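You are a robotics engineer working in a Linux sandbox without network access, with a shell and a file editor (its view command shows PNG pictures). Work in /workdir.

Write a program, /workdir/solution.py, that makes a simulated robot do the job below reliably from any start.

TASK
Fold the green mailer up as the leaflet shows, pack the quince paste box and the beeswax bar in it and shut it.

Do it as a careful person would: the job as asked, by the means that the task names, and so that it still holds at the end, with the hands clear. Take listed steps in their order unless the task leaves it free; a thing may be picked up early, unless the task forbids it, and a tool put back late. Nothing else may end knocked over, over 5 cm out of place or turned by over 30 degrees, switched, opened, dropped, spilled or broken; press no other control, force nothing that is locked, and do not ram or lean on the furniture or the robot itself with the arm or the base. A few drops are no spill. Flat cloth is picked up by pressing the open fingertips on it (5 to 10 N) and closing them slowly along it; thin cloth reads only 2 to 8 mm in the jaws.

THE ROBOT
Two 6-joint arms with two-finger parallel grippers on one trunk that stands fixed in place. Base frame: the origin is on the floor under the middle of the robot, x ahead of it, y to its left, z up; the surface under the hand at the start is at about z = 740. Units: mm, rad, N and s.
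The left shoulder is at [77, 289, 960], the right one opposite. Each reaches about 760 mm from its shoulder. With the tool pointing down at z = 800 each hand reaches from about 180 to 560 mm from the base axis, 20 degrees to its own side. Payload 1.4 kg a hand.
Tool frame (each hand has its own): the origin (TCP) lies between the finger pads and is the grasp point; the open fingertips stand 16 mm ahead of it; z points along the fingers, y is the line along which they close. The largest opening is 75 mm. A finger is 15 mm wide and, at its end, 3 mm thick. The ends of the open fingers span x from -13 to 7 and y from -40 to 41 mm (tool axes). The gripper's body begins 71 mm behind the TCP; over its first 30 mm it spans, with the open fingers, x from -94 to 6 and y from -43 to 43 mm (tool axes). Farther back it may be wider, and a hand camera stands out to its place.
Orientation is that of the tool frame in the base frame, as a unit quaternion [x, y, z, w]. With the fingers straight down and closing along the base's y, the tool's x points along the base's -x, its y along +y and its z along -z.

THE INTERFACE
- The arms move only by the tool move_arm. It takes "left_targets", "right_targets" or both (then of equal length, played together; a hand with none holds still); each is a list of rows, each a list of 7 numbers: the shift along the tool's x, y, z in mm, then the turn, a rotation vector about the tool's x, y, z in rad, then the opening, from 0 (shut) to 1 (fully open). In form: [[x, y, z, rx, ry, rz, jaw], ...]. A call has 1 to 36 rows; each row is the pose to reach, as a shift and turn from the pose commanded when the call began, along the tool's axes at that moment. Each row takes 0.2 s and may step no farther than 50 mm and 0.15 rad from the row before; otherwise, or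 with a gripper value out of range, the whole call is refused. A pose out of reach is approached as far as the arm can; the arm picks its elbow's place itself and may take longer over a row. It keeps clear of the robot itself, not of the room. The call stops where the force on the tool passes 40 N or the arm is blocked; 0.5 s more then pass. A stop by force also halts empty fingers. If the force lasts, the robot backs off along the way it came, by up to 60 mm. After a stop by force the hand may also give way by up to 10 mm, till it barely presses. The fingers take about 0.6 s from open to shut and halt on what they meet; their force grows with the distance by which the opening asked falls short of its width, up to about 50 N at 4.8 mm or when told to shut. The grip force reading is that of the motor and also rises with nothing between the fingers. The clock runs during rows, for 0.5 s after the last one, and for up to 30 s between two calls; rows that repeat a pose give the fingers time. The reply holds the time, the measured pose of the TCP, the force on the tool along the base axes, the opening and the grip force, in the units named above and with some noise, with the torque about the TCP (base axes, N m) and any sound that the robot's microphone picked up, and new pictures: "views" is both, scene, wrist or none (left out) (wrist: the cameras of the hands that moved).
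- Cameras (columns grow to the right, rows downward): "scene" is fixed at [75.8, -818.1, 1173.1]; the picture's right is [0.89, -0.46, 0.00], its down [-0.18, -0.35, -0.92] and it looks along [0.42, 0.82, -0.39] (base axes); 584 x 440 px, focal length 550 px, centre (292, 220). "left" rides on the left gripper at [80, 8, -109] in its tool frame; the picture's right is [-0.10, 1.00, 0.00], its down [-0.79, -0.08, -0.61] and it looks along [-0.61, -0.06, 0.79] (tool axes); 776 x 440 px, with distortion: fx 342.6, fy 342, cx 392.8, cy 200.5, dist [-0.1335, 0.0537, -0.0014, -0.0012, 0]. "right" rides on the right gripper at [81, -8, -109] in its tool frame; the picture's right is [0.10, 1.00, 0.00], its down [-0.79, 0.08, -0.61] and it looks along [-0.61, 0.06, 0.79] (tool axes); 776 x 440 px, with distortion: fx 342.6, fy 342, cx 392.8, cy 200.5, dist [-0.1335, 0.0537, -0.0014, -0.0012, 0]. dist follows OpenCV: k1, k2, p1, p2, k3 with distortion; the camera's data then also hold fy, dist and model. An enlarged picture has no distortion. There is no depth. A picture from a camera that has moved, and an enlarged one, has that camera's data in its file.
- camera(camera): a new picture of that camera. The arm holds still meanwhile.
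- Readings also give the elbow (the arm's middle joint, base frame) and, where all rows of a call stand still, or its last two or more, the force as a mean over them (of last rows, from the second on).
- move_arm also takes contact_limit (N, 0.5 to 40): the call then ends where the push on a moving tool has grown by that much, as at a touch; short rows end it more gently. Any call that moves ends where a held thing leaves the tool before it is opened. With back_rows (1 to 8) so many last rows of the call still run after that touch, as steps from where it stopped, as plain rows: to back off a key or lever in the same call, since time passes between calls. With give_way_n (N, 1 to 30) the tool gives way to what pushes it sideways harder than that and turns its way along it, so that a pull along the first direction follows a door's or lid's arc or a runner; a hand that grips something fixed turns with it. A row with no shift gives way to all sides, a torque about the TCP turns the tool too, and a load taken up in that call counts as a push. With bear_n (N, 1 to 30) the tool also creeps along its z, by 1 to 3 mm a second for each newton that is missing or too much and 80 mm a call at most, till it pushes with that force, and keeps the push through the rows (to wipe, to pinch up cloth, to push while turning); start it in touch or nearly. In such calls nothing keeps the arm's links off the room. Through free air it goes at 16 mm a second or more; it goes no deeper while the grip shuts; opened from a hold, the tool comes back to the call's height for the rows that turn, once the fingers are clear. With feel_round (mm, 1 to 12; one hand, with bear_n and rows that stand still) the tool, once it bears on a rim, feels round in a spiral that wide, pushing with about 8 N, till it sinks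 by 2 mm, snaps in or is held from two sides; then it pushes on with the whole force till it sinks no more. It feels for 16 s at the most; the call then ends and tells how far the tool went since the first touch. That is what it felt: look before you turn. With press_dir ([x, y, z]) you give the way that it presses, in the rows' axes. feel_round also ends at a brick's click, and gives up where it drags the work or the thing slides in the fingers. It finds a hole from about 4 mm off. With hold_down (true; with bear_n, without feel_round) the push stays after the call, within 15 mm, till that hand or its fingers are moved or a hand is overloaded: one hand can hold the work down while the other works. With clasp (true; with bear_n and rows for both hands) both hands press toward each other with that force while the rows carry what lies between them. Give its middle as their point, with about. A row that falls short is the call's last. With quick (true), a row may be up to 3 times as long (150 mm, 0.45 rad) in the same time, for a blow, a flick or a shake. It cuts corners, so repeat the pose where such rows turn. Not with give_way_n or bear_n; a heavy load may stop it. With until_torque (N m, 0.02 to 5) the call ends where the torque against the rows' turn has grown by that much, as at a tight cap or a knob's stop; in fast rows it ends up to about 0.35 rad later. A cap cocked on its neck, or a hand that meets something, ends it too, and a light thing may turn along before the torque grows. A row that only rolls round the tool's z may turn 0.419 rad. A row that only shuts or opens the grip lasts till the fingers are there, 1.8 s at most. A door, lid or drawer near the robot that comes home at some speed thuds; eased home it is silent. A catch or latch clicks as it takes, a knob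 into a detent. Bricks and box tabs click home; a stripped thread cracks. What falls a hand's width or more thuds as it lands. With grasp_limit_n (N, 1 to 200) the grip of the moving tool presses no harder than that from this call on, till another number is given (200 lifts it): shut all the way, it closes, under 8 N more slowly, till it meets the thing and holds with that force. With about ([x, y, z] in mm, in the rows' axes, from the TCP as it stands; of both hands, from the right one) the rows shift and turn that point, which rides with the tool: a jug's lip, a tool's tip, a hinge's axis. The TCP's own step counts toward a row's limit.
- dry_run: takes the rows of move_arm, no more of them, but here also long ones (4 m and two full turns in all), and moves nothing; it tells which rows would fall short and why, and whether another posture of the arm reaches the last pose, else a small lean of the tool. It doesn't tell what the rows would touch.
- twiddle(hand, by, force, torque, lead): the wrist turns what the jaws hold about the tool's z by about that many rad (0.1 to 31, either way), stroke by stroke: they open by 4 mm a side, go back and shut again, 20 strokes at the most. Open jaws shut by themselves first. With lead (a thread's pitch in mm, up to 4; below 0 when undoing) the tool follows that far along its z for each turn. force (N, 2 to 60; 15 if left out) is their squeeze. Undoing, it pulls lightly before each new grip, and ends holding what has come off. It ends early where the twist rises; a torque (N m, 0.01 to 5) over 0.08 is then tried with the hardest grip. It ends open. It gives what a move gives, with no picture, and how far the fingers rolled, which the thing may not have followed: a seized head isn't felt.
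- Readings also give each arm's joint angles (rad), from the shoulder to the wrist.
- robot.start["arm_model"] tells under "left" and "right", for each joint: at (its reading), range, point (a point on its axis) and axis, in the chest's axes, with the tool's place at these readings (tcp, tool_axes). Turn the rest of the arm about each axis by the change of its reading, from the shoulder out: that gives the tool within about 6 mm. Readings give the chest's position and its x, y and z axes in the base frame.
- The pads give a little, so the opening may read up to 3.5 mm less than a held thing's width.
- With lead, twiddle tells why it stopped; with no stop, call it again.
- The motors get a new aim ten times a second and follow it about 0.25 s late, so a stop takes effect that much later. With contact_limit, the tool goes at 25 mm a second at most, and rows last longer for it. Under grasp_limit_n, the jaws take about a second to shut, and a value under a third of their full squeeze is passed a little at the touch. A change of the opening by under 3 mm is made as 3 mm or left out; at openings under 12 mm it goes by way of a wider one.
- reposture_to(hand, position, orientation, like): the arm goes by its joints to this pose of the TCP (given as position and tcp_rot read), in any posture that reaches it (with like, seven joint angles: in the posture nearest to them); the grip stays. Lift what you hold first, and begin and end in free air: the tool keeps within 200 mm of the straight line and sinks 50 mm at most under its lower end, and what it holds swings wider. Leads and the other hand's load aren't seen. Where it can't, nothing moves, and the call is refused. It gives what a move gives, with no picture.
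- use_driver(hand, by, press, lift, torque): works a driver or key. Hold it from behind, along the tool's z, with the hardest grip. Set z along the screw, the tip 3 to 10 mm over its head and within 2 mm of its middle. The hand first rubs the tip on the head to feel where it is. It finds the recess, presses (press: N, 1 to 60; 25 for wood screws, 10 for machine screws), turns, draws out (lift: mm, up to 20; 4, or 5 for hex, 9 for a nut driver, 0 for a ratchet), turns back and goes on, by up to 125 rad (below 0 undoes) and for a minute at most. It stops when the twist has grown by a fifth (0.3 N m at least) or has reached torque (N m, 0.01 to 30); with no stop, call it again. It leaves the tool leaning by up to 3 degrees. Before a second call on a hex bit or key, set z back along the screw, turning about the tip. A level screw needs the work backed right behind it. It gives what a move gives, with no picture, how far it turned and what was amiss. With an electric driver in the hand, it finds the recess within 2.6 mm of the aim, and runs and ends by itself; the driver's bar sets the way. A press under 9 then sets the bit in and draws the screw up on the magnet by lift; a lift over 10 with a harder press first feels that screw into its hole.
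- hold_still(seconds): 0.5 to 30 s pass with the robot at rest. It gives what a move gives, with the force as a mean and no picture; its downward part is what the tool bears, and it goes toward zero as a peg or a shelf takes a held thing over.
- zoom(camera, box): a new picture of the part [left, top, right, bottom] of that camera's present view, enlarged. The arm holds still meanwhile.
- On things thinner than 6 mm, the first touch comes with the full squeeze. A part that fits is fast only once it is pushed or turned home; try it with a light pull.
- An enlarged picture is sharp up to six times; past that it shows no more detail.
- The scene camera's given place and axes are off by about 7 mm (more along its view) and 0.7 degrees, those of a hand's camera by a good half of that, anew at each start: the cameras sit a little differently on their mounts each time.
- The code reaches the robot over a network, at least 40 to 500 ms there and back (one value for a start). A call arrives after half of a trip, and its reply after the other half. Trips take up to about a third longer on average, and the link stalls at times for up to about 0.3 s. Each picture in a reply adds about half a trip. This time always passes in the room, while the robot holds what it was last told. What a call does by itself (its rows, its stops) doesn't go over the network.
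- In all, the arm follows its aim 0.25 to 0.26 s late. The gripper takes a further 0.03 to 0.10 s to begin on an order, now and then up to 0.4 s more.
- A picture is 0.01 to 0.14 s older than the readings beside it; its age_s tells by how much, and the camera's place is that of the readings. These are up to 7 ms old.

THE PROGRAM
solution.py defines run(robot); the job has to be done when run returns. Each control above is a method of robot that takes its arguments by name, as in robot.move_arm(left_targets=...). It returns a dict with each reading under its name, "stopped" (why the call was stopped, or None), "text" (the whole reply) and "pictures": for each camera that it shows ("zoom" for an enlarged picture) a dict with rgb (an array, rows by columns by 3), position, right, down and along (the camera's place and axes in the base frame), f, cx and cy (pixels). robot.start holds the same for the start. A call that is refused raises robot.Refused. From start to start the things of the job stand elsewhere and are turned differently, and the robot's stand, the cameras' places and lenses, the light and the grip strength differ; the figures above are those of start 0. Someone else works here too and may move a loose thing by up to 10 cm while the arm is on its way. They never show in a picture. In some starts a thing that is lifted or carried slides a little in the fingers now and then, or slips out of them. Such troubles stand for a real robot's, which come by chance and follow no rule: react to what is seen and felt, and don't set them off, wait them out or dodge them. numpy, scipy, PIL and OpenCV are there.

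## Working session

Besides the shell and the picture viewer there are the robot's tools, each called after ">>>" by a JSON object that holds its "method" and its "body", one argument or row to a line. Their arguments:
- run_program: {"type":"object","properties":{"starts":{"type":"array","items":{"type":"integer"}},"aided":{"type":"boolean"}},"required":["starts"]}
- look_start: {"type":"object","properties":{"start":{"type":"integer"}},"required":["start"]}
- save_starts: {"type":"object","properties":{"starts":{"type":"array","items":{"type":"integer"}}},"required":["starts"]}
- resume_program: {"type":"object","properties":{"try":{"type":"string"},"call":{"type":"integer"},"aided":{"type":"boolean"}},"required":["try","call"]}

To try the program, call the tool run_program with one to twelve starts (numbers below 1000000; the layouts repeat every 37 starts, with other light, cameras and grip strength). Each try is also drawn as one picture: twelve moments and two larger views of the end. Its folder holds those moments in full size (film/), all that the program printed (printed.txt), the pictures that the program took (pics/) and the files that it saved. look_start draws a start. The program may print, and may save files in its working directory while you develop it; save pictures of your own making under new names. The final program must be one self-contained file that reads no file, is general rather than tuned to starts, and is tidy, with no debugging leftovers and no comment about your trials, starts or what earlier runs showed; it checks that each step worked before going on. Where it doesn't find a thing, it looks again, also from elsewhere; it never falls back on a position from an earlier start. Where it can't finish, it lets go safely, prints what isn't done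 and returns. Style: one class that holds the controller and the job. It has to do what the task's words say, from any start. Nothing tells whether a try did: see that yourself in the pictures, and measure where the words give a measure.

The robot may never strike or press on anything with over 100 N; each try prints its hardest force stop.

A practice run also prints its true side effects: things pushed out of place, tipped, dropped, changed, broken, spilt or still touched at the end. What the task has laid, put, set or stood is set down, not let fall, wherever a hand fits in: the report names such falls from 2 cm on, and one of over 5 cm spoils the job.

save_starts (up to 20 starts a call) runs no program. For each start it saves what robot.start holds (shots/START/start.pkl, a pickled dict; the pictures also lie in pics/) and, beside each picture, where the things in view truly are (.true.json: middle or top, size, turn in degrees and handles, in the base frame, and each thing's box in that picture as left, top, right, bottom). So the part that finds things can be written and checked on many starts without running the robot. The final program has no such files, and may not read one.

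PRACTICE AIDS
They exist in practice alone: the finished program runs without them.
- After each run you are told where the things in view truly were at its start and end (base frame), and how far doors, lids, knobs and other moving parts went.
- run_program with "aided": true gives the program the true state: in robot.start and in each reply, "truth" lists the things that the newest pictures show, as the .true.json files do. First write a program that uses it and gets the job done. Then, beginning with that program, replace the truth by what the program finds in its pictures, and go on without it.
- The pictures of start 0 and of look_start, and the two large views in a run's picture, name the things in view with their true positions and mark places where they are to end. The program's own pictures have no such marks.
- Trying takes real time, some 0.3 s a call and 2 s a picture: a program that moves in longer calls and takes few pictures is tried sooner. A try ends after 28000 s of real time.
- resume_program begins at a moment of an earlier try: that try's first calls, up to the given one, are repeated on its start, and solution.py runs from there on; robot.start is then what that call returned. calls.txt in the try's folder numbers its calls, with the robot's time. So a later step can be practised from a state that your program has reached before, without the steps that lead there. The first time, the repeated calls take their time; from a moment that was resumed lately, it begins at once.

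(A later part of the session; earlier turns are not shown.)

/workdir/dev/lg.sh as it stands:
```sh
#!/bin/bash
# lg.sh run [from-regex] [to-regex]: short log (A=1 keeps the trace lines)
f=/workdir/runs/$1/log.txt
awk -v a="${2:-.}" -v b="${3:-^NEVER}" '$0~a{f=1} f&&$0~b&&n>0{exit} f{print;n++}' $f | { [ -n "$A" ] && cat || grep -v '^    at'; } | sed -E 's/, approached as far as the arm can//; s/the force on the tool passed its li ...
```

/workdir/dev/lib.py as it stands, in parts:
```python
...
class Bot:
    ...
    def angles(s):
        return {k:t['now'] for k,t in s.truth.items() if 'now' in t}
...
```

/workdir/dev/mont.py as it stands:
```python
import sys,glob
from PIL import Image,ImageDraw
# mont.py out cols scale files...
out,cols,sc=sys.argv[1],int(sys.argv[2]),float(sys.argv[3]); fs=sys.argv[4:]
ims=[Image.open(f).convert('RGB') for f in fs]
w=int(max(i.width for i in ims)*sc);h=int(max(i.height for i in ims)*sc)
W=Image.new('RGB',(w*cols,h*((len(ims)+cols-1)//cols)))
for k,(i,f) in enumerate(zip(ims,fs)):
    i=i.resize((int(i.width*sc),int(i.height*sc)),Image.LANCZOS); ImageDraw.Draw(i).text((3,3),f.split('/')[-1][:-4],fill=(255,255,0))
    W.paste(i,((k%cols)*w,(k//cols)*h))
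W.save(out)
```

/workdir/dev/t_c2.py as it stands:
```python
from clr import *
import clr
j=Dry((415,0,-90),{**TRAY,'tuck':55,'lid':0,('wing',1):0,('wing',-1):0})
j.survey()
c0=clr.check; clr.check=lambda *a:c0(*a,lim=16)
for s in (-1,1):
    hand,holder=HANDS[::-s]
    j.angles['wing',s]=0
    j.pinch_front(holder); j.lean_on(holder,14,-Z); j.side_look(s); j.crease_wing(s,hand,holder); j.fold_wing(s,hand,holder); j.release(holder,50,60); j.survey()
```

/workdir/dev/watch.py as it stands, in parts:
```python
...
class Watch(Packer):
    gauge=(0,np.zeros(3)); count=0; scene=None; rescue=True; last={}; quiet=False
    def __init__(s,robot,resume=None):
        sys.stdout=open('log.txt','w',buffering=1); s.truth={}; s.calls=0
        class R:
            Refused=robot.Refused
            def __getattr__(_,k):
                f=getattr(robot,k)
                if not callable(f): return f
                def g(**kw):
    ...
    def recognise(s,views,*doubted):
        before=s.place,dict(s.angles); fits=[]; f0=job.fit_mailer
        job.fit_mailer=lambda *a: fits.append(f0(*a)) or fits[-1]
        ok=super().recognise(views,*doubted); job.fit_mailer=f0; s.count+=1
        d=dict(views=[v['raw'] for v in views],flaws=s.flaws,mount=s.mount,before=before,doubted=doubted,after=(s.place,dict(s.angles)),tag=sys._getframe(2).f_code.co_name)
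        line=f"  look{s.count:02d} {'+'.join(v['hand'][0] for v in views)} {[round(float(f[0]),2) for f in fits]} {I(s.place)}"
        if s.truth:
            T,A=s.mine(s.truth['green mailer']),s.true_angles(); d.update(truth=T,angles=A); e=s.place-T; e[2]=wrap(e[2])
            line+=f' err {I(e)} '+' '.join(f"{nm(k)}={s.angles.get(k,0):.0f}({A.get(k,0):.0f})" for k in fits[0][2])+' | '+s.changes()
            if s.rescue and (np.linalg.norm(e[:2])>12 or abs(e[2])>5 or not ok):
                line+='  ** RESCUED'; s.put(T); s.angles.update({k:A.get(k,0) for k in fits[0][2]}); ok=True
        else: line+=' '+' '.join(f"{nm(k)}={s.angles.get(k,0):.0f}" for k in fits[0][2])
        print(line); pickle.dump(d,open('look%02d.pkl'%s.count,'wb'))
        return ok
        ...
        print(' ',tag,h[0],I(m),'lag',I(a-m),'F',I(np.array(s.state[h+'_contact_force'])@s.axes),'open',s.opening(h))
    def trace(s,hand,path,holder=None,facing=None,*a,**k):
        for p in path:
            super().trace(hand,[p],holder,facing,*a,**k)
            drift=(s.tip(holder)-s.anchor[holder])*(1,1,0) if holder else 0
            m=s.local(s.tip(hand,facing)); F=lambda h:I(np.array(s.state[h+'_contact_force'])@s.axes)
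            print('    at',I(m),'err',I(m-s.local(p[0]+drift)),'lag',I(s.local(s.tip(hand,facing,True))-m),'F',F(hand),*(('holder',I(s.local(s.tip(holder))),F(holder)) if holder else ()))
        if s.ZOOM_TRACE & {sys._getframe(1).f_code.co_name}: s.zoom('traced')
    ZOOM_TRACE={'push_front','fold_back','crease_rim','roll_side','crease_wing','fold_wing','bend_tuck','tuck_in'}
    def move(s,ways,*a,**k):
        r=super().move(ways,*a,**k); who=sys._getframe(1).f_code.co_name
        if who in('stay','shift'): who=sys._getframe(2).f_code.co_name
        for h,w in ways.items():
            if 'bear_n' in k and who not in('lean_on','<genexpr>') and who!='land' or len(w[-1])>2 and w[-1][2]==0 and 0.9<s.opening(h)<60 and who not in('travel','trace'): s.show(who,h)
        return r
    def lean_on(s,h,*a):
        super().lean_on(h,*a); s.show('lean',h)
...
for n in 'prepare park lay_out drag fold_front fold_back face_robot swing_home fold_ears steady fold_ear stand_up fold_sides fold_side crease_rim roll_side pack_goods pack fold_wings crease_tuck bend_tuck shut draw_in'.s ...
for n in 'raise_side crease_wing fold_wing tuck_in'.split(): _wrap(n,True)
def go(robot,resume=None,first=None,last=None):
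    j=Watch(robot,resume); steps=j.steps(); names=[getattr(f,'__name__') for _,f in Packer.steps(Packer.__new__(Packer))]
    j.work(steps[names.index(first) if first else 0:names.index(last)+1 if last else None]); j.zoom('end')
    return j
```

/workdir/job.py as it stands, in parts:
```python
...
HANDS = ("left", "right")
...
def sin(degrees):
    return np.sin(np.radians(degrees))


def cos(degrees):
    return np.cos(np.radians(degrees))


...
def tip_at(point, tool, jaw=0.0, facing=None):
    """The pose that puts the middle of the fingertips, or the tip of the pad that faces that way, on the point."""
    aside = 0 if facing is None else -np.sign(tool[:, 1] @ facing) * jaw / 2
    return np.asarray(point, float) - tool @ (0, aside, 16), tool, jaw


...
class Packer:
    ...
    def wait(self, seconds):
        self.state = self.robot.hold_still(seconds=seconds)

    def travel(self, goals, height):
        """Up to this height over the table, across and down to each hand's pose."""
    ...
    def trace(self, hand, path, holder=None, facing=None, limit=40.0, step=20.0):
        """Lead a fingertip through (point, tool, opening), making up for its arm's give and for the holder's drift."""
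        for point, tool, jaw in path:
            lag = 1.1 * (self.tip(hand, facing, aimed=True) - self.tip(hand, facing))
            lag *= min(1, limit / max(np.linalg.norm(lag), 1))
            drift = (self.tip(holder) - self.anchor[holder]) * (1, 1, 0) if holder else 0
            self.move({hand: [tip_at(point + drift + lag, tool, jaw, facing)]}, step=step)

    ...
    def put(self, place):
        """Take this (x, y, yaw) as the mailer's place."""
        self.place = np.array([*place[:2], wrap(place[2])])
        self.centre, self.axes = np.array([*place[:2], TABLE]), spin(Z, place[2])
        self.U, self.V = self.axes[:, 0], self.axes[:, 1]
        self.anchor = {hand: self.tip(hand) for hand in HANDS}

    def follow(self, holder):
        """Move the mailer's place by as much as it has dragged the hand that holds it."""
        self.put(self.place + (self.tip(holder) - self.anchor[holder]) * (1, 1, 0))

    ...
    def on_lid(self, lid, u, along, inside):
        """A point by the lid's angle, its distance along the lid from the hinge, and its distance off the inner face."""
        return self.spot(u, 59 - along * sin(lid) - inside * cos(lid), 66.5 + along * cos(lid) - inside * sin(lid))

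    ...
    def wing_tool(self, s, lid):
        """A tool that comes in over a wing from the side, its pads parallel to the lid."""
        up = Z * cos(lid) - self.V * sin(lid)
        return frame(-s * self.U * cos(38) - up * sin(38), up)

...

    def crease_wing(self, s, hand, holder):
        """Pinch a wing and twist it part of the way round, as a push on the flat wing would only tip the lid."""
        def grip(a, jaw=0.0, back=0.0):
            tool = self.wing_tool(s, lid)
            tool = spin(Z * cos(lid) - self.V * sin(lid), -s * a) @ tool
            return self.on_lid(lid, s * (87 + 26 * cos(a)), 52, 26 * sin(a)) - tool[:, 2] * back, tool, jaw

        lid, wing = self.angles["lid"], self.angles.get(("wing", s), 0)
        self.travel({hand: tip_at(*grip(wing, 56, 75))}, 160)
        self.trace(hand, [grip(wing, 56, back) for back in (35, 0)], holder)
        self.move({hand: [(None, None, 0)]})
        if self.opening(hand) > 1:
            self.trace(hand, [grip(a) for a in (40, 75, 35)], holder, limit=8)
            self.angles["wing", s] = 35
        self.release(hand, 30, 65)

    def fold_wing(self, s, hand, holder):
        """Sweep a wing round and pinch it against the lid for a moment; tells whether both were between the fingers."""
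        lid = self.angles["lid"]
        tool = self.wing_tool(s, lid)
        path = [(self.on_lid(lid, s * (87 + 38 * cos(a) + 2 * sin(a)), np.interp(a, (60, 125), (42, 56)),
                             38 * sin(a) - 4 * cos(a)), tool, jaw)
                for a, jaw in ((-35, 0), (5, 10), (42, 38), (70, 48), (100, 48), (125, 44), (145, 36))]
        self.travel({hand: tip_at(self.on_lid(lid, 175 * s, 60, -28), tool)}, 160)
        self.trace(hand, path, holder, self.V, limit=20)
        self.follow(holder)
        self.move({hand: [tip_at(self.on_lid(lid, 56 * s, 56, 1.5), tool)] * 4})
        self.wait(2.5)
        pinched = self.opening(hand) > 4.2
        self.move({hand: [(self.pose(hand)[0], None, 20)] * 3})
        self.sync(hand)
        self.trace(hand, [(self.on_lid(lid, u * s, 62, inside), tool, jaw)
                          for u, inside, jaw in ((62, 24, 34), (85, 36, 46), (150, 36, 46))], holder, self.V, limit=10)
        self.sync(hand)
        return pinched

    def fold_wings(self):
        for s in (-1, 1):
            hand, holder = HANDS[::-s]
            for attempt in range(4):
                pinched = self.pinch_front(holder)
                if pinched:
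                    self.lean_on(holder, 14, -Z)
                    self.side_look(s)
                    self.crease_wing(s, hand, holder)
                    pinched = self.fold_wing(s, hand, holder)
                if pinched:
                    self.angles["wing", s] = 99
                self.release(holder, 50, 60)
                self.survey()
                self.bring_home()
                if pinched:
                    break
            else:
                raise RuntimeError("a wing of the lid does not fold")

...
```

```bash
cd /workdir; python3 - <<'E'
s=open('job.py').read()
def rep(a,b):
    global s
    assert s.count(a)==1,(s.count(a),a)
    s=s.replace(a,b)
a=s.index('    def crease_wing('); b=s.index('        self.trace(hand, path, holder, self.V, limit=20)\n        self.follow(holder)')
s=s[:a]+'''    def fold_wing(self, s, hand, holder, wider):
        """Sweep a wing round and pinch it against the lid for a moment; tells whether both were between the fingers.

        The finger stays low and far out at first, or else it would tip the lid rather than bend the wing."""
        lid = self.angles["lid"]
        tool = self.wing_tool(s, lid)
        path = [(self.on_lid(lid, u * s, along, inside), tool, jaw) for u, along, inside, jaw in (
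            (120, 38, -25, 0), (125, 38 - wider, 3, 12), (122, 40 - wider, 26 + wider, 42), (111, 46, 39 + wider, 56),
            (91, 54, 43 + wider, 64), (71, 56, 36, 52), (58, 56, 25, 38))]
        self.travel({hand: tip_at(self.on_lid(lid, 190 * s, 60, -36), tool)}, 160)
'''+s[b:]
rep('''                    self.crease_wing(s, hand, holder)
                    pinched = self.fold_wing(s, hand, holder)''','''                    pinched = self.fold_wing(s, hand, holder, wider)''')
rep('''            hand, holder = HANDS[::-s]
            for attempt in range(4):
                pinched''','''            hand, holder = HANDS[::-s]
            for wider in (0, 6, -4, 11, 3):
                pinched''')
open('job.py','w').write(s)
w=open('dev/watch.py').read()
w=w.replace("'raise_side crease_wing fold_wing tuck_in'","'raise_side fold_wing tuck_in'")
open('dev/watch.py','w').write(w)
E
cd dev; sed -i "s/j.crease_wing(s,hand,holder); j.fold_wing(s,hand,holder)/j.fold_wing(s,hand,holder,0)/" t_c2.py; python3 t_c2.py | grep -E 'wing' | cut -c1-170; cd ..; python3 dev/t_fake.py | tail -12; cat > solution.py <<'E'
import sys
sys.path.insert(0,'/workdir/dev')
from watch import *
def run(robot):
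    go(robot)
E
```

```text
travel/fold_wing l [-190   95  126] slack 0.43 maxx 599 
trace/fold_wing l [-120   84  104] slack 0.45 maxx 585 f1-Lw 15
trace/fold_wing l [-125   62  104] slack 0.47 maxx 562 f1-Lw 3
trace/fold_wing l [-122   54  106] slack 0.46 maxx 555 
trace/fold_wing l [-111   48  112] slack 0.42 maxx 550 
trace/fold_wing l [-91  48 120] slack 0.34 maxx 552 
trace/fold_wing l [-71  49 122] slack 0.26 maxx 554 body-Lw 8
trace/fold_wing l [-58  53 122] slack 0.21 maxx 558 f2-lid 13; body-Lw 2
fold_wing l [-56  58 122] slack 0.21 maxx 562 f1-lid 2; f1-Lw 2
trace/fold_wing l [-62  52 128] slack 0.23 maxx 557 f2-lid 10; body-Lw 4
trace/fold_wing l [-85  46 128] slack 0.31 maxx 550 f2-lid 10; f2-Lw 10
trace/fold_wing l [-150   46  128] slack 0.57 maxx 548 f2-Lw 11
travel/fold_wing r [190  95 126] slack 0.43 maxx 599 
trace/fold_wing r [120  84 104] slack 0.45 maxx 585 f2-Rw 16
trace/fold_wing r [125  62 104] slack 0.47 maxx 562 f2-Rw 3
trace/fold_wing r [122  54 106] slack 0.46 maxx 555 
trace/fold_wing r [111  48 112] slack 0.42 maxx 550 
trace/fold_wing r [ 91  48 120] slack 0.34 maxx 552 
trace/fold_wing r [ 71  49 122] slack 0.26 maxx 554 body-Rw 8
trace/fold_wing r [ 58  53 122] slack 0.21 maxx 558 f1-lid 13; body-Rw 2
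fold_wing r [ 56  58 122] slack 0.21 maxx 562 f1-lid 2; f1-Rw 2
trace/fold_wing r [ 62  52 128] slack 0.23 maxx 557 f1-lid 10; body-Rw 5
trace/fold_wing r [ 85  46 128] slack 0.31 maxx 550 f1-lid 10; f1-Rw 10
trace/fold_wing r [150  46 128] slack 0.57 maxx 548 f1-Rw 11
fold the wings 395 calls 682 s 61 pics
shut the lid 422 calls 746 s 64 pics
clear a place for the mailer 27 calls 44 s 6 pics
fold the front wall 57 calls 91 s 10 pics
fold the back wall 87 calls 158 s 15 pics
turn the mailer 102 calls 185 s 19 pics
fold the ears 155 calls 275 s 25 pics
fold the side walls 288 calls 500 s 34 pics
pack the goods 320 calls 553 s 46 pics
crease the tuck flap 345 calls 595 s 51 pics
fold the wings 395 calls 682 s 61 pics
shut the lid 422 calls 746 s 64 pics
```

>>> {"method": "run_program", "body": {
  "starts": [7],
  "aided": true
}}

```text
start 7: the program ran to its end; ended at 981 s after 653 calls; force stops 0; side effects: none; picture: runs/068_start7/film.png
truly, at the start (base frame, mm): green mailer middle [444.0, 126.0, 741.0], turned -132.0 degrees; quince paste box middle [657.0, 319.0, 749.0], turned -84.0 degrees; green mailer inside top [447.0, 124.0, 743.0], turned -132.0 degrees; beeswax bar middle [538.0, -228.0, 749.0], turned -136.0 degrees; green mailer right inner wall middle [309.0, -25.0, 741.0], turned to 0.0 degrees (shut 90.0, open 0.0); green mailer front wall middle [376.0, 187.0, 741.0], turned to 0.0 degrees (shut 90.0, open 0.0); green mailer right wall top middle [333.0, 2.0, 741.0], turned to 0.0 degrees (shut 90.0, open 0.0); green mailer right outer wall middle [357.0, 28.0, 741.0], turned to -0.0 degrees (shut 90.0, open 0.0); green mailer right back ear middle [430.0, -24.0, 741.0], turned to 0.0 degrees (shut 90.0,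 open 0.0); green mailer right front ear middle [296.0, 96.0, 741.0], turned to -0.0 degrees (shut 90.0, open 0.0); green mailer left front ear middle [457.0, 277.0, 741.0], turned to -0.0 degrees (shut 90.0, open 0.0); green mailer right lid wing middle [506.0, -78.0, 741.0], turned to 0.0 degrees (shut 90.0, open 0.0); green mailer left outer wall middle [531.0, 224.0, 741.0], turned to -0.0 degrees (shut 90.0, open 0.0); green mailer left wall top middle [555.0, 251.0, 741.0], turned to 0.0 degrees (shut 90.0, open 0.0); green mailer back wall middle [512.0, 65.0, 741.0], turned to -0.0 degrees (shut 90.0, open 0.0); green mailer left inner wall middle [578.0, 277.0, 741.0], turned to 0.0 degrees (shut 90.0, open 0.0)
truly, at the end (base frame, mm): green mailer middle [434.0, 3.0, 741.0], turned -91.0 degrees; green mailer right wall top middle [433.0, -92.0, 806.0], turned to 93.2 degrees (shut 90.0, open 0.0); green mailer left wall top middle [435.0, 98.0, 806.0], turned to 91.9 degrees (shut 90.0, open 0.0); green mailer right outer wall middle [433.0, -96.0, 774.0], turned to 89.6 degrees (shut 90.0, open 0.0); green mailer right inner wall middle [433.0, -88.0, 774.0], turned to 86.1 degrees (shut 90.0, open 0.0); green mailer left outer wall middle [435.0, 101.0, 774.0], turned to 89.6 degrees (shut 90.0, open 0.0); green mailer right lid wing middle [434.0, -80.0, 780.0], turned to 99.0 degrees (shut 90.0, open 0.0); green mailer left inner wall middle [435.0, 94.0, 774.0], turned to 87.5 degrees (shut 90.0, open 0.0); green mailer left lid wing middle [436.0, 86.0, 780.0], turned to 98.1 degrees (shut 90.0, open 0.0); green mailer lid middle [435.0, 3.0, 804.0], turned to 91.5 degrees (shut 90.0, open 0.0); green mailer front wall middle [375.0, 3.0, 774.0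], turned to 89.5 degrees (shut 90.0, open 0.0); green mailer tuck flap middle [378.0, 3.0, 773.0], turned to 88.1 degrees (shut 90.0, open 0.0); green mailer back wall middle [493.0, 2.0, 774.0], turned to 90.8 degrees (shut 90.0, open 0.0)
truly, parts that move: green mailer right inner wall turns from 90 (shut) to 0 (open) degrees: 0 at the start, -0.2 to 111.2 on the way, 86.1 at the end; green mailer front wall turns from 90 (shut) to 0 (open) degrees: 0 at the start, 0 to 149.7 on the way, 89.5 at the end; green mailer right wall top turns from 90 (shut) to 0 (open) degrees: 0 at the start, -1.4 to 99.1 on the way, 93.2 at the end; green mailer right outer wall turns from 90 (shut) to 0 (open) degrees: -0 at the start, -0 to 90.5 on the way, 89.6 at the end; green mailer right back ear turns from 90 (shut) to 0 (open) degrees: 0 at the start, -50.7 to 158.1 on the way, 89.5 at the end; green mailer right front ear turns from 90 (shut) to 0 (open) degrees: -0 at the start, -34 to 153.3 on the way, 89.5 at the end; green mailer left front ear turns from 90 (shut) to 0 (open) degrees: -0 at the start, -34 to 157.4 on the way, 89.5 at the end; green mailer right lid wing turns from 90 (shut) to 0 (open) degrees: 0 at the start, -1.4 to 172 on the way, 99 at the end
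```

```bash
cd /workdir; W=170 dev/lg.sh 068_start7 | grep -v -E '^  (lean|roll_side|leave_ridge|scoop|crease_rim|pack |take|set_down)' | head -220
```

```text
==== prepare  call 0 t0
calib [0.93,0.84] {'left': array([-0. ,-2.2,-1.6, 0. , 0. , 0.2]),'right': array([ 4.5,-4.2, 2.2, 0.1,-0. ,-0.4])} {'left': array([-0.9, 1. ,-0.1,-0.8, 0.2,-0.3,-0. ,-1.5
gauge (np.float64(-0.4061684602856701),array([-5.5,-0.6,-1. ]))
==== park quince paste box call 16 t14
==== draw_in left quince paste box call 16 t14
  draw_in l [-206,-55,22] lag [26,-25,-3] F [-3,4,6] open 0.0
  took quince paste box left [556.3 315.6 740. ] truth [554.8 313.4 -69.4] 47.8
==== park beeswax bar call 35 t51
  took beeswax bar right [ 527.6 -236.5  740. ] truth [ 528.9 -231.4 -136.4] 41.8
==== lay_out  call 45 t67
  look01 l+r [0.88] [387,82,-119] err [1,1,0]  | 
==== drag  call 49 t71
  drag l [-104,-86,5] lag [-1,1,-2] F [0,0,10] open 0.0
  drag r [63,141,0] lag [-3,-1,-2] F [-3,2,9] open 0.0
  drag l [-76,103,0] lag [0,18,-2] F [0,-8,10] open 0.0
  drag r [185,96,6] lag [35,-26,-3] F [-4,4,10] open 0.0
  look02 l+r [0.93] [411,25,-163] err [0,1,0]  | 
==== drag  call 58 t86
  drag l [-75,-100,2] lag [0,0,-2] F [-2,1,10] open 0.0
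  drag r [-61,169,-1] lag [1,1,-2] F [-3,0,11] open 0.0
  drag l [-111,-29,0] lag [-10,16,-2] F [6,-7,8] open 0.0
  drag r [-10,213,3] lag [37,8,-2] F [-6,-1,10] open 0.0
  look03 l+r [0.9] [420,-4,-178] err [0,0,0]  | 
==== fold_front  call 67 t100
  look04 l+r [0.85] [420,-3,-178] err [-1,0,0] front=1(0) | 
  pry l [31,-88,8] lag [-3,56,1] F [-4,-17,9] open 60.7
  look05 l [0.83] [420,-3,-178] err [-2,0,0] front=9(8) | front=8
  #99 traced off [-2,-1,0] front=146 Rfe=-26 Lfe=-26
  look06 r [0.84] [428,-9,-180] err [1,0,0] front=144(145) Rfe=-35(-23) Lfe=-22(-23) | Rfe=-23 Lfe=-23
==== fold_back  call 102 t149
  pry r [31,267,8] lag [-2,-40,0] F [-3,12,7] open 60.5
  look07 r [0.73] [431,-17,-180] err [-2,-8,0] front=145(148) lid=16(16) tuck=5(1) | front=148 Rfe=-28 Lfe=-28 lid=16
  get_under_back r [30,136,2] lag [-1,0,-1] F [4,3,4] open 0.0
  !! 128 189.4 ['the left forearm leant on something,up to 6 N']
  !! 129 190.2 ['the left forearm leant on something,up to 7 N']
  #132 traced off [-3,-9,0] Rbe=-11 back=143 Lbe=-11 lid=-20
  look08 r+l [0.57,0.56] [430,-9,180] err [-4,-1,-1] front=143(148) back=83(86) lid=2(-2) | back=86 lid=-2
  #147 traced off [-5,-3,0] Rbe=-25 Rfe=-30 Lfe=-30 back=148 Lbe=-25 lid=-29
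  look09 r+l [0.65,0.66] [432,-9,178] err [-3,-1,-1] front=140(149) back=88(92) lid=1(-4) | Rbe=-27 Rfe=-33 Lfe=-33 back=92 Lbe=-27 lid=-4
  look10 l+r [0.74] [432,-13,180] err [-2,-1,0] front=89(90) back=89(91) lid=-1(-4) | front=90 Rfe=-17 Lfe=-17
==== face_robot  call 154 t247
==== swing_home  call 154 t247
  look11 r+l [0.71] [432,-9,179] err [-2,3,-1] front=88(90) back=90(91) lid=5(-4) | 
  pinch_front r [25,-61,42] lag [0,-2,1] F [-1,-2,2] open 2.4
  look12 l+r [0.72] [425,-8,-91] err [2,-4,0] front=88(90) back=85(86) lid=-2(-4) | back=86
==== fold_ears  call 173 t277
==== steady 1 24 call 173 t277
  look13 r+l [0.58,0.58] [424,-8,-92] err [1,-3,0] front=86(90) back=88(86) lid=-6(-4) | 
==== fold_ear 1 1 right left call 182 t292
==== fold_ear 1 -1 right left call 192 t306
  look14 r [0.77] [426,-11,-92] err [1,-6,0] front=77(78) back=80(79) lid=-4(-4) Rbe=91(89) Rfe=87(86) | front=78 Rbe=89 Rfe=86 back=79
==== steady -1 24 call 205 t326
  look15 l+r [0.77] [424,-5,-92] err [0,1,0] front=79(78) back=79(79) lid=-4(-4) | 
==== fold_ear -1 1 left right call 214 t339
==== fold_ear -1 -1 left right call 224 t354
  look16 l [0.89] [425,-2,-91] err [1,2,0] front=80(80) back=79(77) lid=-6(-4) Lbe=91(91) Lfe=88(89) | front=80 Lfe=89 back=77 Lbe=91
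==== fold_sides  call 236 t370
==== stand_up -1 -1 left right call 236 t370
  stand_up l [-94,-36,42] lag [-1,-2,-1] F [2,-1,1] open 3.6
  stand_up l [-95,-27,33] lag [-1,10,-2] F [2,-3,11] open 3.6
==== stand_up -1 1 left right call 243 t384
  stand_up l [-97,39,42] lag [0,-1,0] F [-1,-4,2] open 3.6
  stand_up l [-97,26,34] lag [-1,-8,-2] F [1,-2,8] open 3.6
  look17 l [0.81] [426,-1,-91] err [-1,1,0] front=90(90) back=92(89) lid=-10(-5) | front=90 back=89 Lbe=88 lid=-5 Lw=-2
==== fold_side -1 left right call 252 t399
==== raise_side -1 left right call 252 t399
  pry l [-197,-14,7] lag [33,0,0] F [-11,2,6] open 60.2
  look18 l [0.86] [436,-4,-95] err [0,1,0] front=89(90) back=91(91) lid=-3(-3) Lo=0(0) Li=13(13) | back=91 Li=13 lid=-3 Lw=7
  raise_side l [-83,-13,80] lag [-2,-1,-2] F [0,-1,8] open 0.0
  #274 raise_side off [-1,0,0] Lo=90 Lr=33 Li=37 Lbe=90 Lw=0
==== crease_rim -1 left right call 274 t433
  #284 traced off [0,1,0] Lr=99 Li=47
  look19 l [0.69,0.69] [435,-5,-96] err [-1,0,0] front=89(90) back=98(91) lid=-13(-3) Lo=54(52) Li=28(25) | Lo=52 Lr=58 Li=25
==== roll_side -1 left right call 294 t461
  #304 traced off [-5,2,2] Lo=89 Lr=98 back=87 Li=60
  !! 307 479.7 ['heard: click,click']
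  look20 l [0.72] [440,-7,-98] err [-2,0,-1] front=88(90) back=96(88) lid=-15(-3) Lo=91(90) | Lr=93 Li=86
==== steady 1 26 call 318 t500
  look21 r+l [0.61,0.61] [441,-7,-98] err [1,0,-1] front=87(90) back=90(88) lid=-6(-3) | 
==== fold_side 1 right left call 327 t513
==== raise_side 1 right left call 327 t513
  pry r [201,-14,7] lag [-37,0,0] F [13,5,10] open 61.2
  look22 r [0.85] [453,-8,-92] err [0,-4,0] front=89(90) back=89(89) lid=-0(-2) Ro=2(0) Ri=10(14) | Ri=14 back=89
  raise_side r [83,-13,79] lag [3,-3,-2] F [0,0,9] open 0.0
  #349 raise_side off [0,-3,0] Ri=40 Rr=33 Ro=90 Rfe=90
==== crease_rim 1 right left call 349 t546
  #359 traced off [0,-4,0] Ri=46 Rr=99
  look23 r [0.73] [452,-6,-92] err [-1,-1,0] front=88(90) back=91(89) lid=-5(-2) Ro=52(52) Ri=25(25) | Ri=25 Rr=58 Ro=52 Rfe=87
==== roll_side 1 right left call 369 t574
  #379 traced off [-4,-2,-2] Ri=59 Rr=99 Ro=90 Rfe=90
  !! 382 591.9 ['heard: click,click']
  look24 r [0.78] [456,-7,-90] err [-2,-3,-1] front=88(90) back=93(89) lid=-10(-5) Ro=91(90) | Ri=86 Rr=93 lid=-5
==== pack_goods  call 393 t612
  look25 l+r [0.87] [457,-7,-90] err [0,-3,0] lid=-6(-5) | 
==== swing_home  call 397 t615
  look26 l+r [0.67,0.66] [457,-8,-89] err [0,-4,0] lid=-6(-5) | 
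  pinch_front l [-24,-62,41] lag [0,0,2] F [-3,-2,1] open 2.4
  look27 l+r [0.9] [425,2,-90] err [1,-1,1] lid=-5(-4) | 
==== pack quince paste box -30 call 416 t641
  took quince paste box left [490.3 460.4 740. ] truth [487.8 459.9  -0.4] 47.8
  look28 l+r [0.86] [425,4,-91] err [1,0,0] lid=-5(-4) | 
  contains True [-30.7   5.6  12. ] 0 0.0
==== pack beeswax bar 30 call 436 t670
  took beeswax bar right [ 488.9 -460.1  740. ] truth [ 492.3 -451.1 -179.4] 41.8
  look29 l+r [0.87] [427,4,-90] err [3,0,0] lid=-5(-4) | 
  contains True [30.2  7.6 12. ] 0 180.0
==== crease_tuck  call 456 t697
  look30 l+r [0.92] [424,2,-90] err [1,-2,0] lid=-6(-4) tuck=1(0) | 
  crease_tuck r [57,68,147] lag [2,0,-3] F [0,0,2] open 2.2
  crease_tuck r [55,29,143] lag [5,0,-2] F [4,-2,9] open 2.2
  look31 l [0.85] [428,2,-90] err [2,-2,0] lid=23(25) | lid=25
==== bend_tuck  call 469 t715
  #478 traced off [-1,-3,-2] back=91 tuck=107
  look32 l+r [0.92] [432,6,-89] err [2,0,0] lid=-5(-4) tuck=55(55) | lid=-4 tuck=55
==== fold_wings  call 487 t739
  look33 r+l [0.83] [433,7,-90] err [2,1,0] lid=-5(-4) | 
  pinch_front r [23,-62,39] lag [1,3,0] F [-1,1,0] open 2.2
  look34 l [0.89] [433,8,-90] err [1,0,0] lid=-4(-4) | 
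==== fold_wing -1 left right 0 call 498 t755
  #507 traced off [2,-3,-1] lid=25 Lw=17 tuck=43
  #514 traced off [3,-4,-2] Lw=11
  #515 fold_wing off [3,-4,-2] 
  look35 l+r [0.74] [431,7,-87] err [2,-3,0] lid=-1(26) | 
  look36 r+l [0.69,0.68] [431,9,-87] err [2,-1,-1] lid=-0(4) | lid=4
  pinch_front r [24,-61,40] lag [2,1,0] F [1,-2,1] open 2.2
  look37 l [0.7] [433,13,-87] err [0,1,-1] lid=4(4) | 
==== fold_wing -1 left right 6 call 532 t803
  #541 traced off [2,-4,-2] lid=-6 Lw=143
  fold_wing l [-57,52,123] lag [1,2,-1] F [-3,-6,3] open 6.5
  #548 traced off [1,-2,-2] lid=-2 Lw=99
  #549 fold_wing off [1,-2,-2] 
  look38 l+r [0.7,0.7] [439,8,-81] err [1,-3,0] lid=-10(-2) | 
==== swing_home  call 555 t835
  look39 l+r [0.8] [439,6,-80] err [1,-6,0] lid=-6(-2) | 
  pinch_front l [-24,-61,39] lag [-1,2,1] F [-1,-1,4] open 2.4
  look40 l+r [0.76] [427,5,-90] err [0,0,-1] lid=-10(-1) | 
  look41 l+r [0.79] [426,3,-90] err [-1,-2,-1] lid=-2(-1) | 
  pinch_front l [-23,-60,42] lag [-2,1,-1] F [-2,-2,1] open 2.4
  look42 r [0.73] [428,-2,-90] err [-1,-3,0] lid=-3(-1) | 
==== fold_wing 1 right left 0 call 585 t874
  #594 traced off [-1,1,0] Rw=139 lid=-8
  fold_wing r [57,58,125] lag [-1,2,-2] F [2,-5,3] open 6.0
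  #601 traced off [-1,-2,0] Rw=99 lid=-4
  #602 fold_wing off [-1,-2,0] 
  look43 l+r [0.73] [430,-2,-91] err [1,-1,0] lid=-7(-4) | 
==== shut  call 608 t905
==== tuck_in 0 call 608 t905
  tuck_in r [91,-6,70] lag [2,1,-2] F [1,-1,5] open 0.0
  look44 l [0.83] [429,0,-91] err [0,0,0] lid=-4(-4) tuck=45(44) | 
  !! 616 920.8 ['left hand out of reach: row 17 (row 17: joint 4 at its end (1 is at the shoulder); short by 21.0 mm and 0.122 rad)']
  #621 traced off [0,0,0] lid=42 tuck=68
  #626 traced off [0,0,0] lid=45 tuck=112
  #628 traced off [0,0,0] lid=53 tuck=115
  #630 traced off [0,0,0] back=89 lid=60
  #632 traced off [0,0,0] lid=73 tuck=112
  #634 traced off [0,0,0] lid=70
  !! 635 938.0 ['stopped in row 3 (left hand): the held thing left the tool; the commanded pose is now the measured one']
  #639 traced off [0,-1,0] back=91 tuck=104
  tuck_in r [87,-5,68] lag [0,-1,0] F [3,1,8] open 0.0
  tuck_in l [13,-42,72] lag [1,4,-2] F [-1,-1,4] open 53.8
  #643 tuck_in off [0,1,0] lid=85 tuck=95
  shut l [13,-42,62] lag [1,4,-4] F [-3,-3,18] open 53.5
  look45 l+r [0.9] [429,-1,-91] err [0,-1,0] lid=88(92) tuck=85(88) | lid=92 tuck=88
The mailer is folded,packed and shut.
  #653 end off [0,-1,0] 
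```

View /workdir/runs/068_start7/film.png

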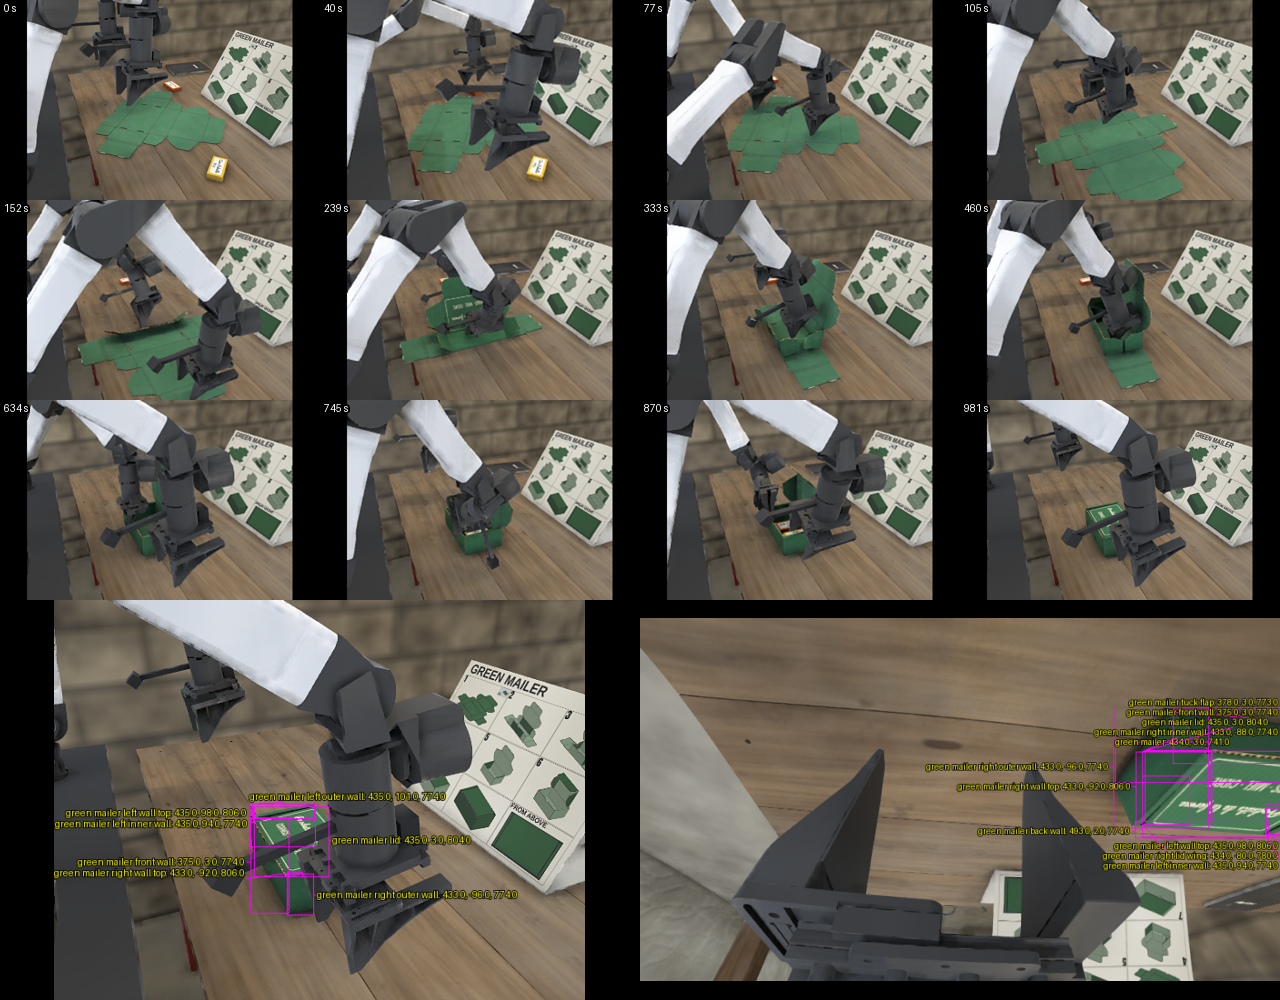

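```bash
cd /workdir; A=1 W=190 dev/lg.sh 068_start7 'fold_wing -1' 'swing_home' | head -50; ls runs/068_start7/pics | grep -E '^(49|50|51|53|54)' | head -30; grep -n "lid turns" -o runs/068_start7/*.txt | head
```

```text
==== fold_wing -1 left right 0 call 498 t755
    at [-121,85,101] err [0,-1,-2] lag [0,1,2] F [-2,5,-2] holder [20,-62,37] [6,-2,15]
    at [-125,60,105] err [1,2,0] lag [0,0,2] F [0,5,-2] holder [20,-62,37] [7,-2,15]
    at [-125,39,108] err [-1,4,-1] lag [1,-3,2] F [-1,7,-3] holder [20,-63,37] [5,-1,15]
    at [-115,24,113] err [-2,1,-2] lag [4,-5,4] F [-4,6,-2] holder [19,-63,37] [7,-4,15]
    at [-94,21,123] err [-1,3,-1] lag [6,-8,5] F [-7,5,0] holder [19,-63,37] [7,-3,15]
    at [-71,23,129] err [2,-3,4] lag [4,-6,2] F [-6,8,1] holder [19,-63,37] [7,-1,15]
    at [-58,32,127] err [3,-5,3] lag [2,-1,-1] F [-1,-4,2] holder [19,-63,36] [7,-2,16]
  #507 traced off [2,-3,-1] lid=25 Lw=17 tuck=43
    at [-62,42,127] err [0,3,-2] lag [0,-3,2] F [0,6,-1] holder [21,-62,37] [6,-2,14]
    at [-85,25,134] err [2,-1,3] lag [-1,-2,0] F [1,7,-1] holder [20,-62,37] [5,-3,15]
    at [-151,24,132] err [0,-2,2] lag [-1,1,-2] F [1,-4,1] holder [19,-62,37] [6,-2,18]
  #514 traced off [3,-4,-2] Lw=11
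  #515 fold_wing off [3,-4,-2] 
  look35 l+r [0.74] [431,7,-87] err [2,-3,0] lid=-1(26) | 
  look36 r+l [0.69,0.68] [431,9,-87] err [2,-1,-1] lid=-0(4) | lid=4
    at [64,-62,73] err [-3,-1,1] lag [3,1,-1] F [1,-1,3]
    at [25,-62,40] err [2,-1,-1] lag [1,2,0] F [1,-2,2]
  pinch_front r [24,-61,40] lag [2,1,0] F [1,-2,1] open 2.2
  lean r [21,-60,38] lag [5,0,-4] F [7,-4,15] open 2.2
  look37 l [0.7] [433,13,-87] err [0,1,-1] lid=4(4) | 
==== fold_wing -1 left right 6 call 532 t803
    at [-120,83,104] err [1,1,-2] lag [-1,-1,2] F [-1,3,-2] holder [24,-62,38] [6,-2,15]
    at [-126,53,98] err [0,-1,0] lag [-1,0,2] F [0,4,-1] holder [24,-62,38] [7,-2,16]
    at [-125,31,97] err [-1,6,-1] lag [1,-6,3] F [-2,7,-3] holder [22,-63,37] [6,-2,16]
    at [-114,11,107] err [-2,1,-2] lag [3,-7,6] F [-3,4,-2] holder [22,-63,37] [6,-2,14]
    at [-91,0,120] err [2,-5,3] lag [2,-2,3] F [-2,4,-2] holder [22,-63,37] [5,-3,15]
    at [-72,15,123] err [1,-4,3] lag [1,1,1] F [-1,-4,2] holder [22,-63,37] [5,-4,15]
    at [-60,31,122] err [0,1,2] lag [0,0,-1] F [-2,-4,1] holder [22,-63,37] [6,-3,14]
  #541 traced off [2,-4,-2] lid=-6 Lw=143
  fold_wing l [-57,52,123] lag [1,2,-1] F [-3,-6,3] open 6.5
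    at [-63,33,126] err [0,1,-1] lag [0,-1,1] F [-1,1,-1] holder [23,-61,37] [6,-3,14]
    at [-86,22,126] err [0,2,-1] lag [0,-3,1] F [0,1,-2] holder [24,-61,37] [5,-2,17]
    at [-151,20,127] err [0,0,1] lag [0,-3,1] F [1,-4,1] holder [24,-61,37] [5,-1,16]
  #548 traced off [1,-2,-2] lid=-2 Lw=99
  #549 fold_wing off [1,-2,-2] 
  look38 l+r [0.7,0.7] [439,8,-81] err [1,-3,0] lid=-10(-2) | 
491_left.json
491_left.png
492_right.json
492_right.png
494_right.json
494_right.png
502_right.json
502_right.png
506_left.json
506_left.png
507_right.json
507_right.png
517_left.json
517_left.png
534_left.json
534_left.png
535_right.json
535_right.png
538_right.json
538_right.png
539_left.json
539_left.png
547_left.json
547_left.png
```

```bash
cd /workdir; ls runs/068_start7/pics | wc -l; ls runs/068_start7/pics | grep png | tail -45 | tr '\n' ' '; sed -n 498,520p runs/068_start7/calls.txt | cut -c1-150
```

```text
244
507_right.png 517_left.png 526_zoom.png 534_left.png 535_right.png 538_right.png 539_left.png 547_left.png 556_zoom.png 563_zoom.png 564_zoom.png 570_left.png 571_right.png 573_right.png 574_left.png 582_left.png 591_zoom.png 599_zoom.png 600_zoom.png 605_left.png 606_right.png 609_left.png 610_right.png 624_left.png 625_right.png 627_left.png 628_right.png 637_right.png 646_zoom.png 653_zoom.png 654_zoom.png 659_left.png 660_right.png 668_left.png 674_zoom.png 679_zoom.png 681_zoom.png 683_zoom.png 685_zoom.png 687_zoom.png 692_zoom.png 696_zoom.png 704_left.png 705_right.png 707_zoom.png 498 755.7 s camera
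499 760.3 s move_arm
500 761.8 s move_arm
501 762.8 s move_arm
502 763.7 s move_arm
503 765.1 s move_arm
504 766.2 s move_arm
505 767.2 s move_arm
506 768.2 s move_arm
507 768.3 s zoom
508 769.9 s move_arm
509 773.0 s hold_still
510 774.3 s move_arm
511 775.1 s move_arm
512 776.1 s move_arm
513 777.6 s move_arm
514 777.7 s zoom
515 778.0 s zoom
516 779.3 s move_arm
517 780.6 s move_arm
518 784.7 s move_arm
519 785.6 s move_arm
520 785.7 s camera
```

```bash
cd /workdir; P=runs/068_start7/pics; python3 dev/mont.py pics/m.png 2 1.0 $P/547_left.png $P/556_zoom.png $P/582_left.png $P/591_zoom.png
```

```text
(no output)
```

View /workdir/pics/m.png

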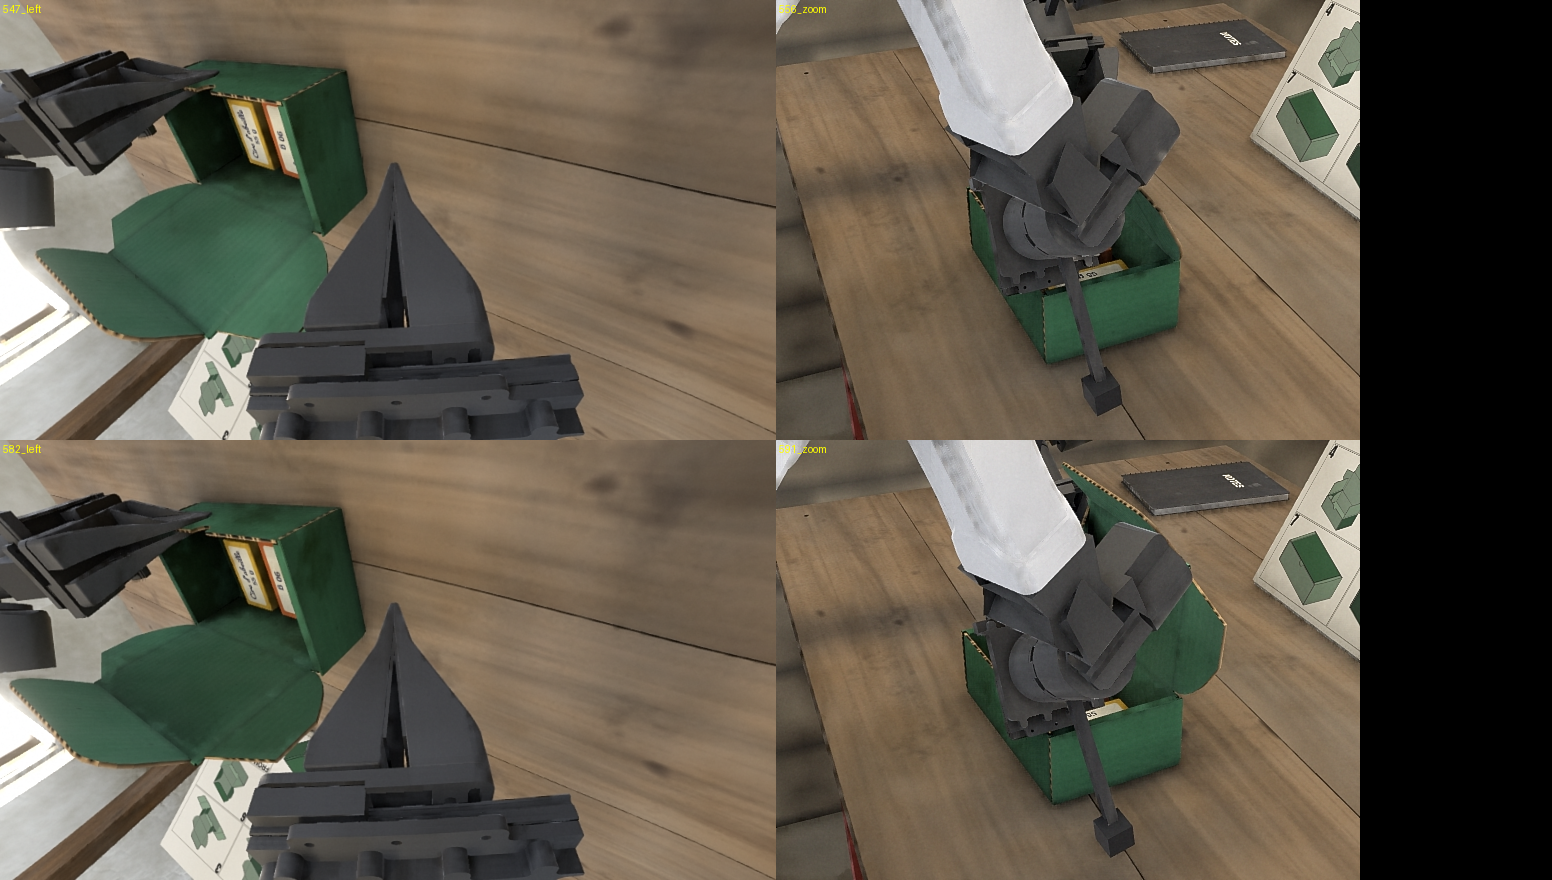

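```bash
cd /workdir; python3 - <<'E'
s=open('job.py').read()
def rep(a,b):
    global s
    assert s.count(a)==1,(s.count(a),a)
    s=s.replace(a,b)
a=s.index('    def fold_wing('); b=s.index('        self.travel({hand: tip_at(self.on_lid(lid, 190 * s, 60, -36), tool)}, 160)')
s=s[:a]+'''    def fold_wing(self, s, hand, holder, tipped):
        """Sweep a wing round and pinch it against the lid for a moment; tells whether both were between the fingers.

        The push tips the lid forward, so the finger's way is laid out for a lid that gives as far as `tipped`."""
        lid = self.angles["lid"]
        tool = self.wing_tool(s, lid)
        path = [(self.on_lid(lid + part * (tipped - lid), s * (87 + 38 * cos(a) + 2 * sin(a)),
                             np.interp(a, (70, 125), (47 - tipped / 4, 56)), 38 * sin(a) - 4 * cos(a)), tool, jaw)
                for a, part, jaw in ((-35, 0, 0), (5, 0.5, 12), (27, 1, 36), (48, 1, 50), (70, 0.75, 60),
                                     (95, 0.25, 64), (125, 0, 50), (145, 0, 38))]
'''+s[b:]
rep('''self.fold_wing(s, hand, holder, wider)''','''self.fold_wing(s, hand, holder, tipped)''')
rep('''for wider in (0, 6, -4, 11, 3):''','''for tipped in (19, 30, 8, 38, 22):''')
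rep('''        self.wait(2.5)
        pinched''','''        self.wait(0.8)
        pinched''')
rep('''self.angles["wing", s] = 99''','''self.angles["wing", s] = 95''')
open('job.py','w').write(s)
w=open('dev/watch.py').read()
w=w.replace("ZOOM_TRACE={'push_front','fold_back','crease_rim','roll_side','crease_wing','fold_wing','bend_tuck','tuck_in'}","ZOOM_TRACE={'push_front','fold_back','roll_side','fold_wing','tuck_in'}")
w=w.replace("rescue=True","rescue=False")
w=w.replace("""            if s.rescue and (np.linalg.norm(e[:2])>12 or abs(e[2])>5 or not ok):
                line+='  ** RESCUED'; s.put(T); s.angles.update({k:A.get(k,0) for k in fits[0][2]}); ok=True""","""            if np.linalg.norm(e[:2])>10 or abs(e[2])>4 or not ok: line+='  ** BAD'""")
open('dev/watch.py','w').write(w)
E
cd dev; for t in 19 38; do sed -i -E "s/j.fold_wing\(s,hand,holder,[0-9]+\)/j.fold_wing(s,hand,holder,$t)/" t_c2.py; python3 t_c2.py | grep -E 'wing l' | cut -c1-170; done; cd ..; python3 dev/t_fake.py | tail -3
```

```text
travel/fold_wing l [-190   95  126] slack 0.43 maxx 599 
trace/fold_wing l [-117   84  109] slack 0.44 maxx 585 f1-Lw 14
trace/fold_wing l [-125   59  108] slack 0.47 maxx 559 f2-Lw 6
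trace/fold_wing l [-122   50  102] slack 0.46 maxx 551 f2-Lw 9
trace/fold_wing l [-114   46   98] slack 0.43 maxx 548 f2-Lw 12
trace/fold_wing l [-102   45   99] slack 0.38 maxx 548 
trace/fold_wing l [-86  49 112] slack 0.32 maxx 553 body-Lw 13
trace/fold_wing l [-67  51 122] slack 0.24 maxx 555 body-Lw 3
trace/fold_wing l [-57  53 122] slack 0.21 maxx 558 f2-lid 13; body-Lw 2
fold_wing l [-56  58 122] slack 0.21 maxx 562 f1-lid 2; f1-Lw 2
trace/fold_wing l [-62  52 128] slack 0.23 maxx 557 f2-lid 10; body-Lw 4
trace/fold_wing l [-85  46 128] slack 0.31 maxx 550 f2-lid 10; f2-Lw 10
trace/fold_wing l [-150   46  128] slack 0.57 maxx 548 f2-Lw 11
travel/fold_wing l [-190   95  126] slack 0.43 maxx 599 
trace/fold_wing l [-117   84  104] slack 0.44 maxx 585 f1-Lw 14
trace/fold_wing l [-125   53  102] slack 0.47 maxx 554 f2-Lw 0
trace/fold_wing l [-122   43   88] slack 0.46 maxx 544 f2-Lw 2
trace/fold_wing l [-114   41   80] slack 0.43 maxx 542 f2-Lw 7
trace/fold_wing l [-102   41   83] slack 0.38 maxx 544 f2-lid 16; f2-Lw 12; f1-Lo 14; f1-Lr 14
trace/fold_wing l [-86  46 105] slack 0.31 maxx 550 body-Lw 12
trace/fold_wing l [-67  51 122] slack 0.24 maxx 555 body-Lw 3
trace/fold_wing l [-57  53 122] slack 0.21 maxx 558 f2-lid 13; body-Lw 2
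fold_wing l [-56  58 122] slack 0.21 maxx 562 f1-lid 2; f1-Lw 2
trace/fold_wing l [-62  52 128] slack 0.23 maxx 557 f2-lid 10; body-Lw 4
trace/fold_wing l [-85  46 128] slack 0.31 maxx 550 f2-lid 10; f2-Lw 10
trace/fold_wing l [-150   46  128] slack 0.57 maxx 548 f2-Lw 11
crease the tuck flap 345 calls 595 s 51 pics
fold the wings 397 calls 681 s 61 pics
shut the lid 424 calls 744 s 64 pics
```

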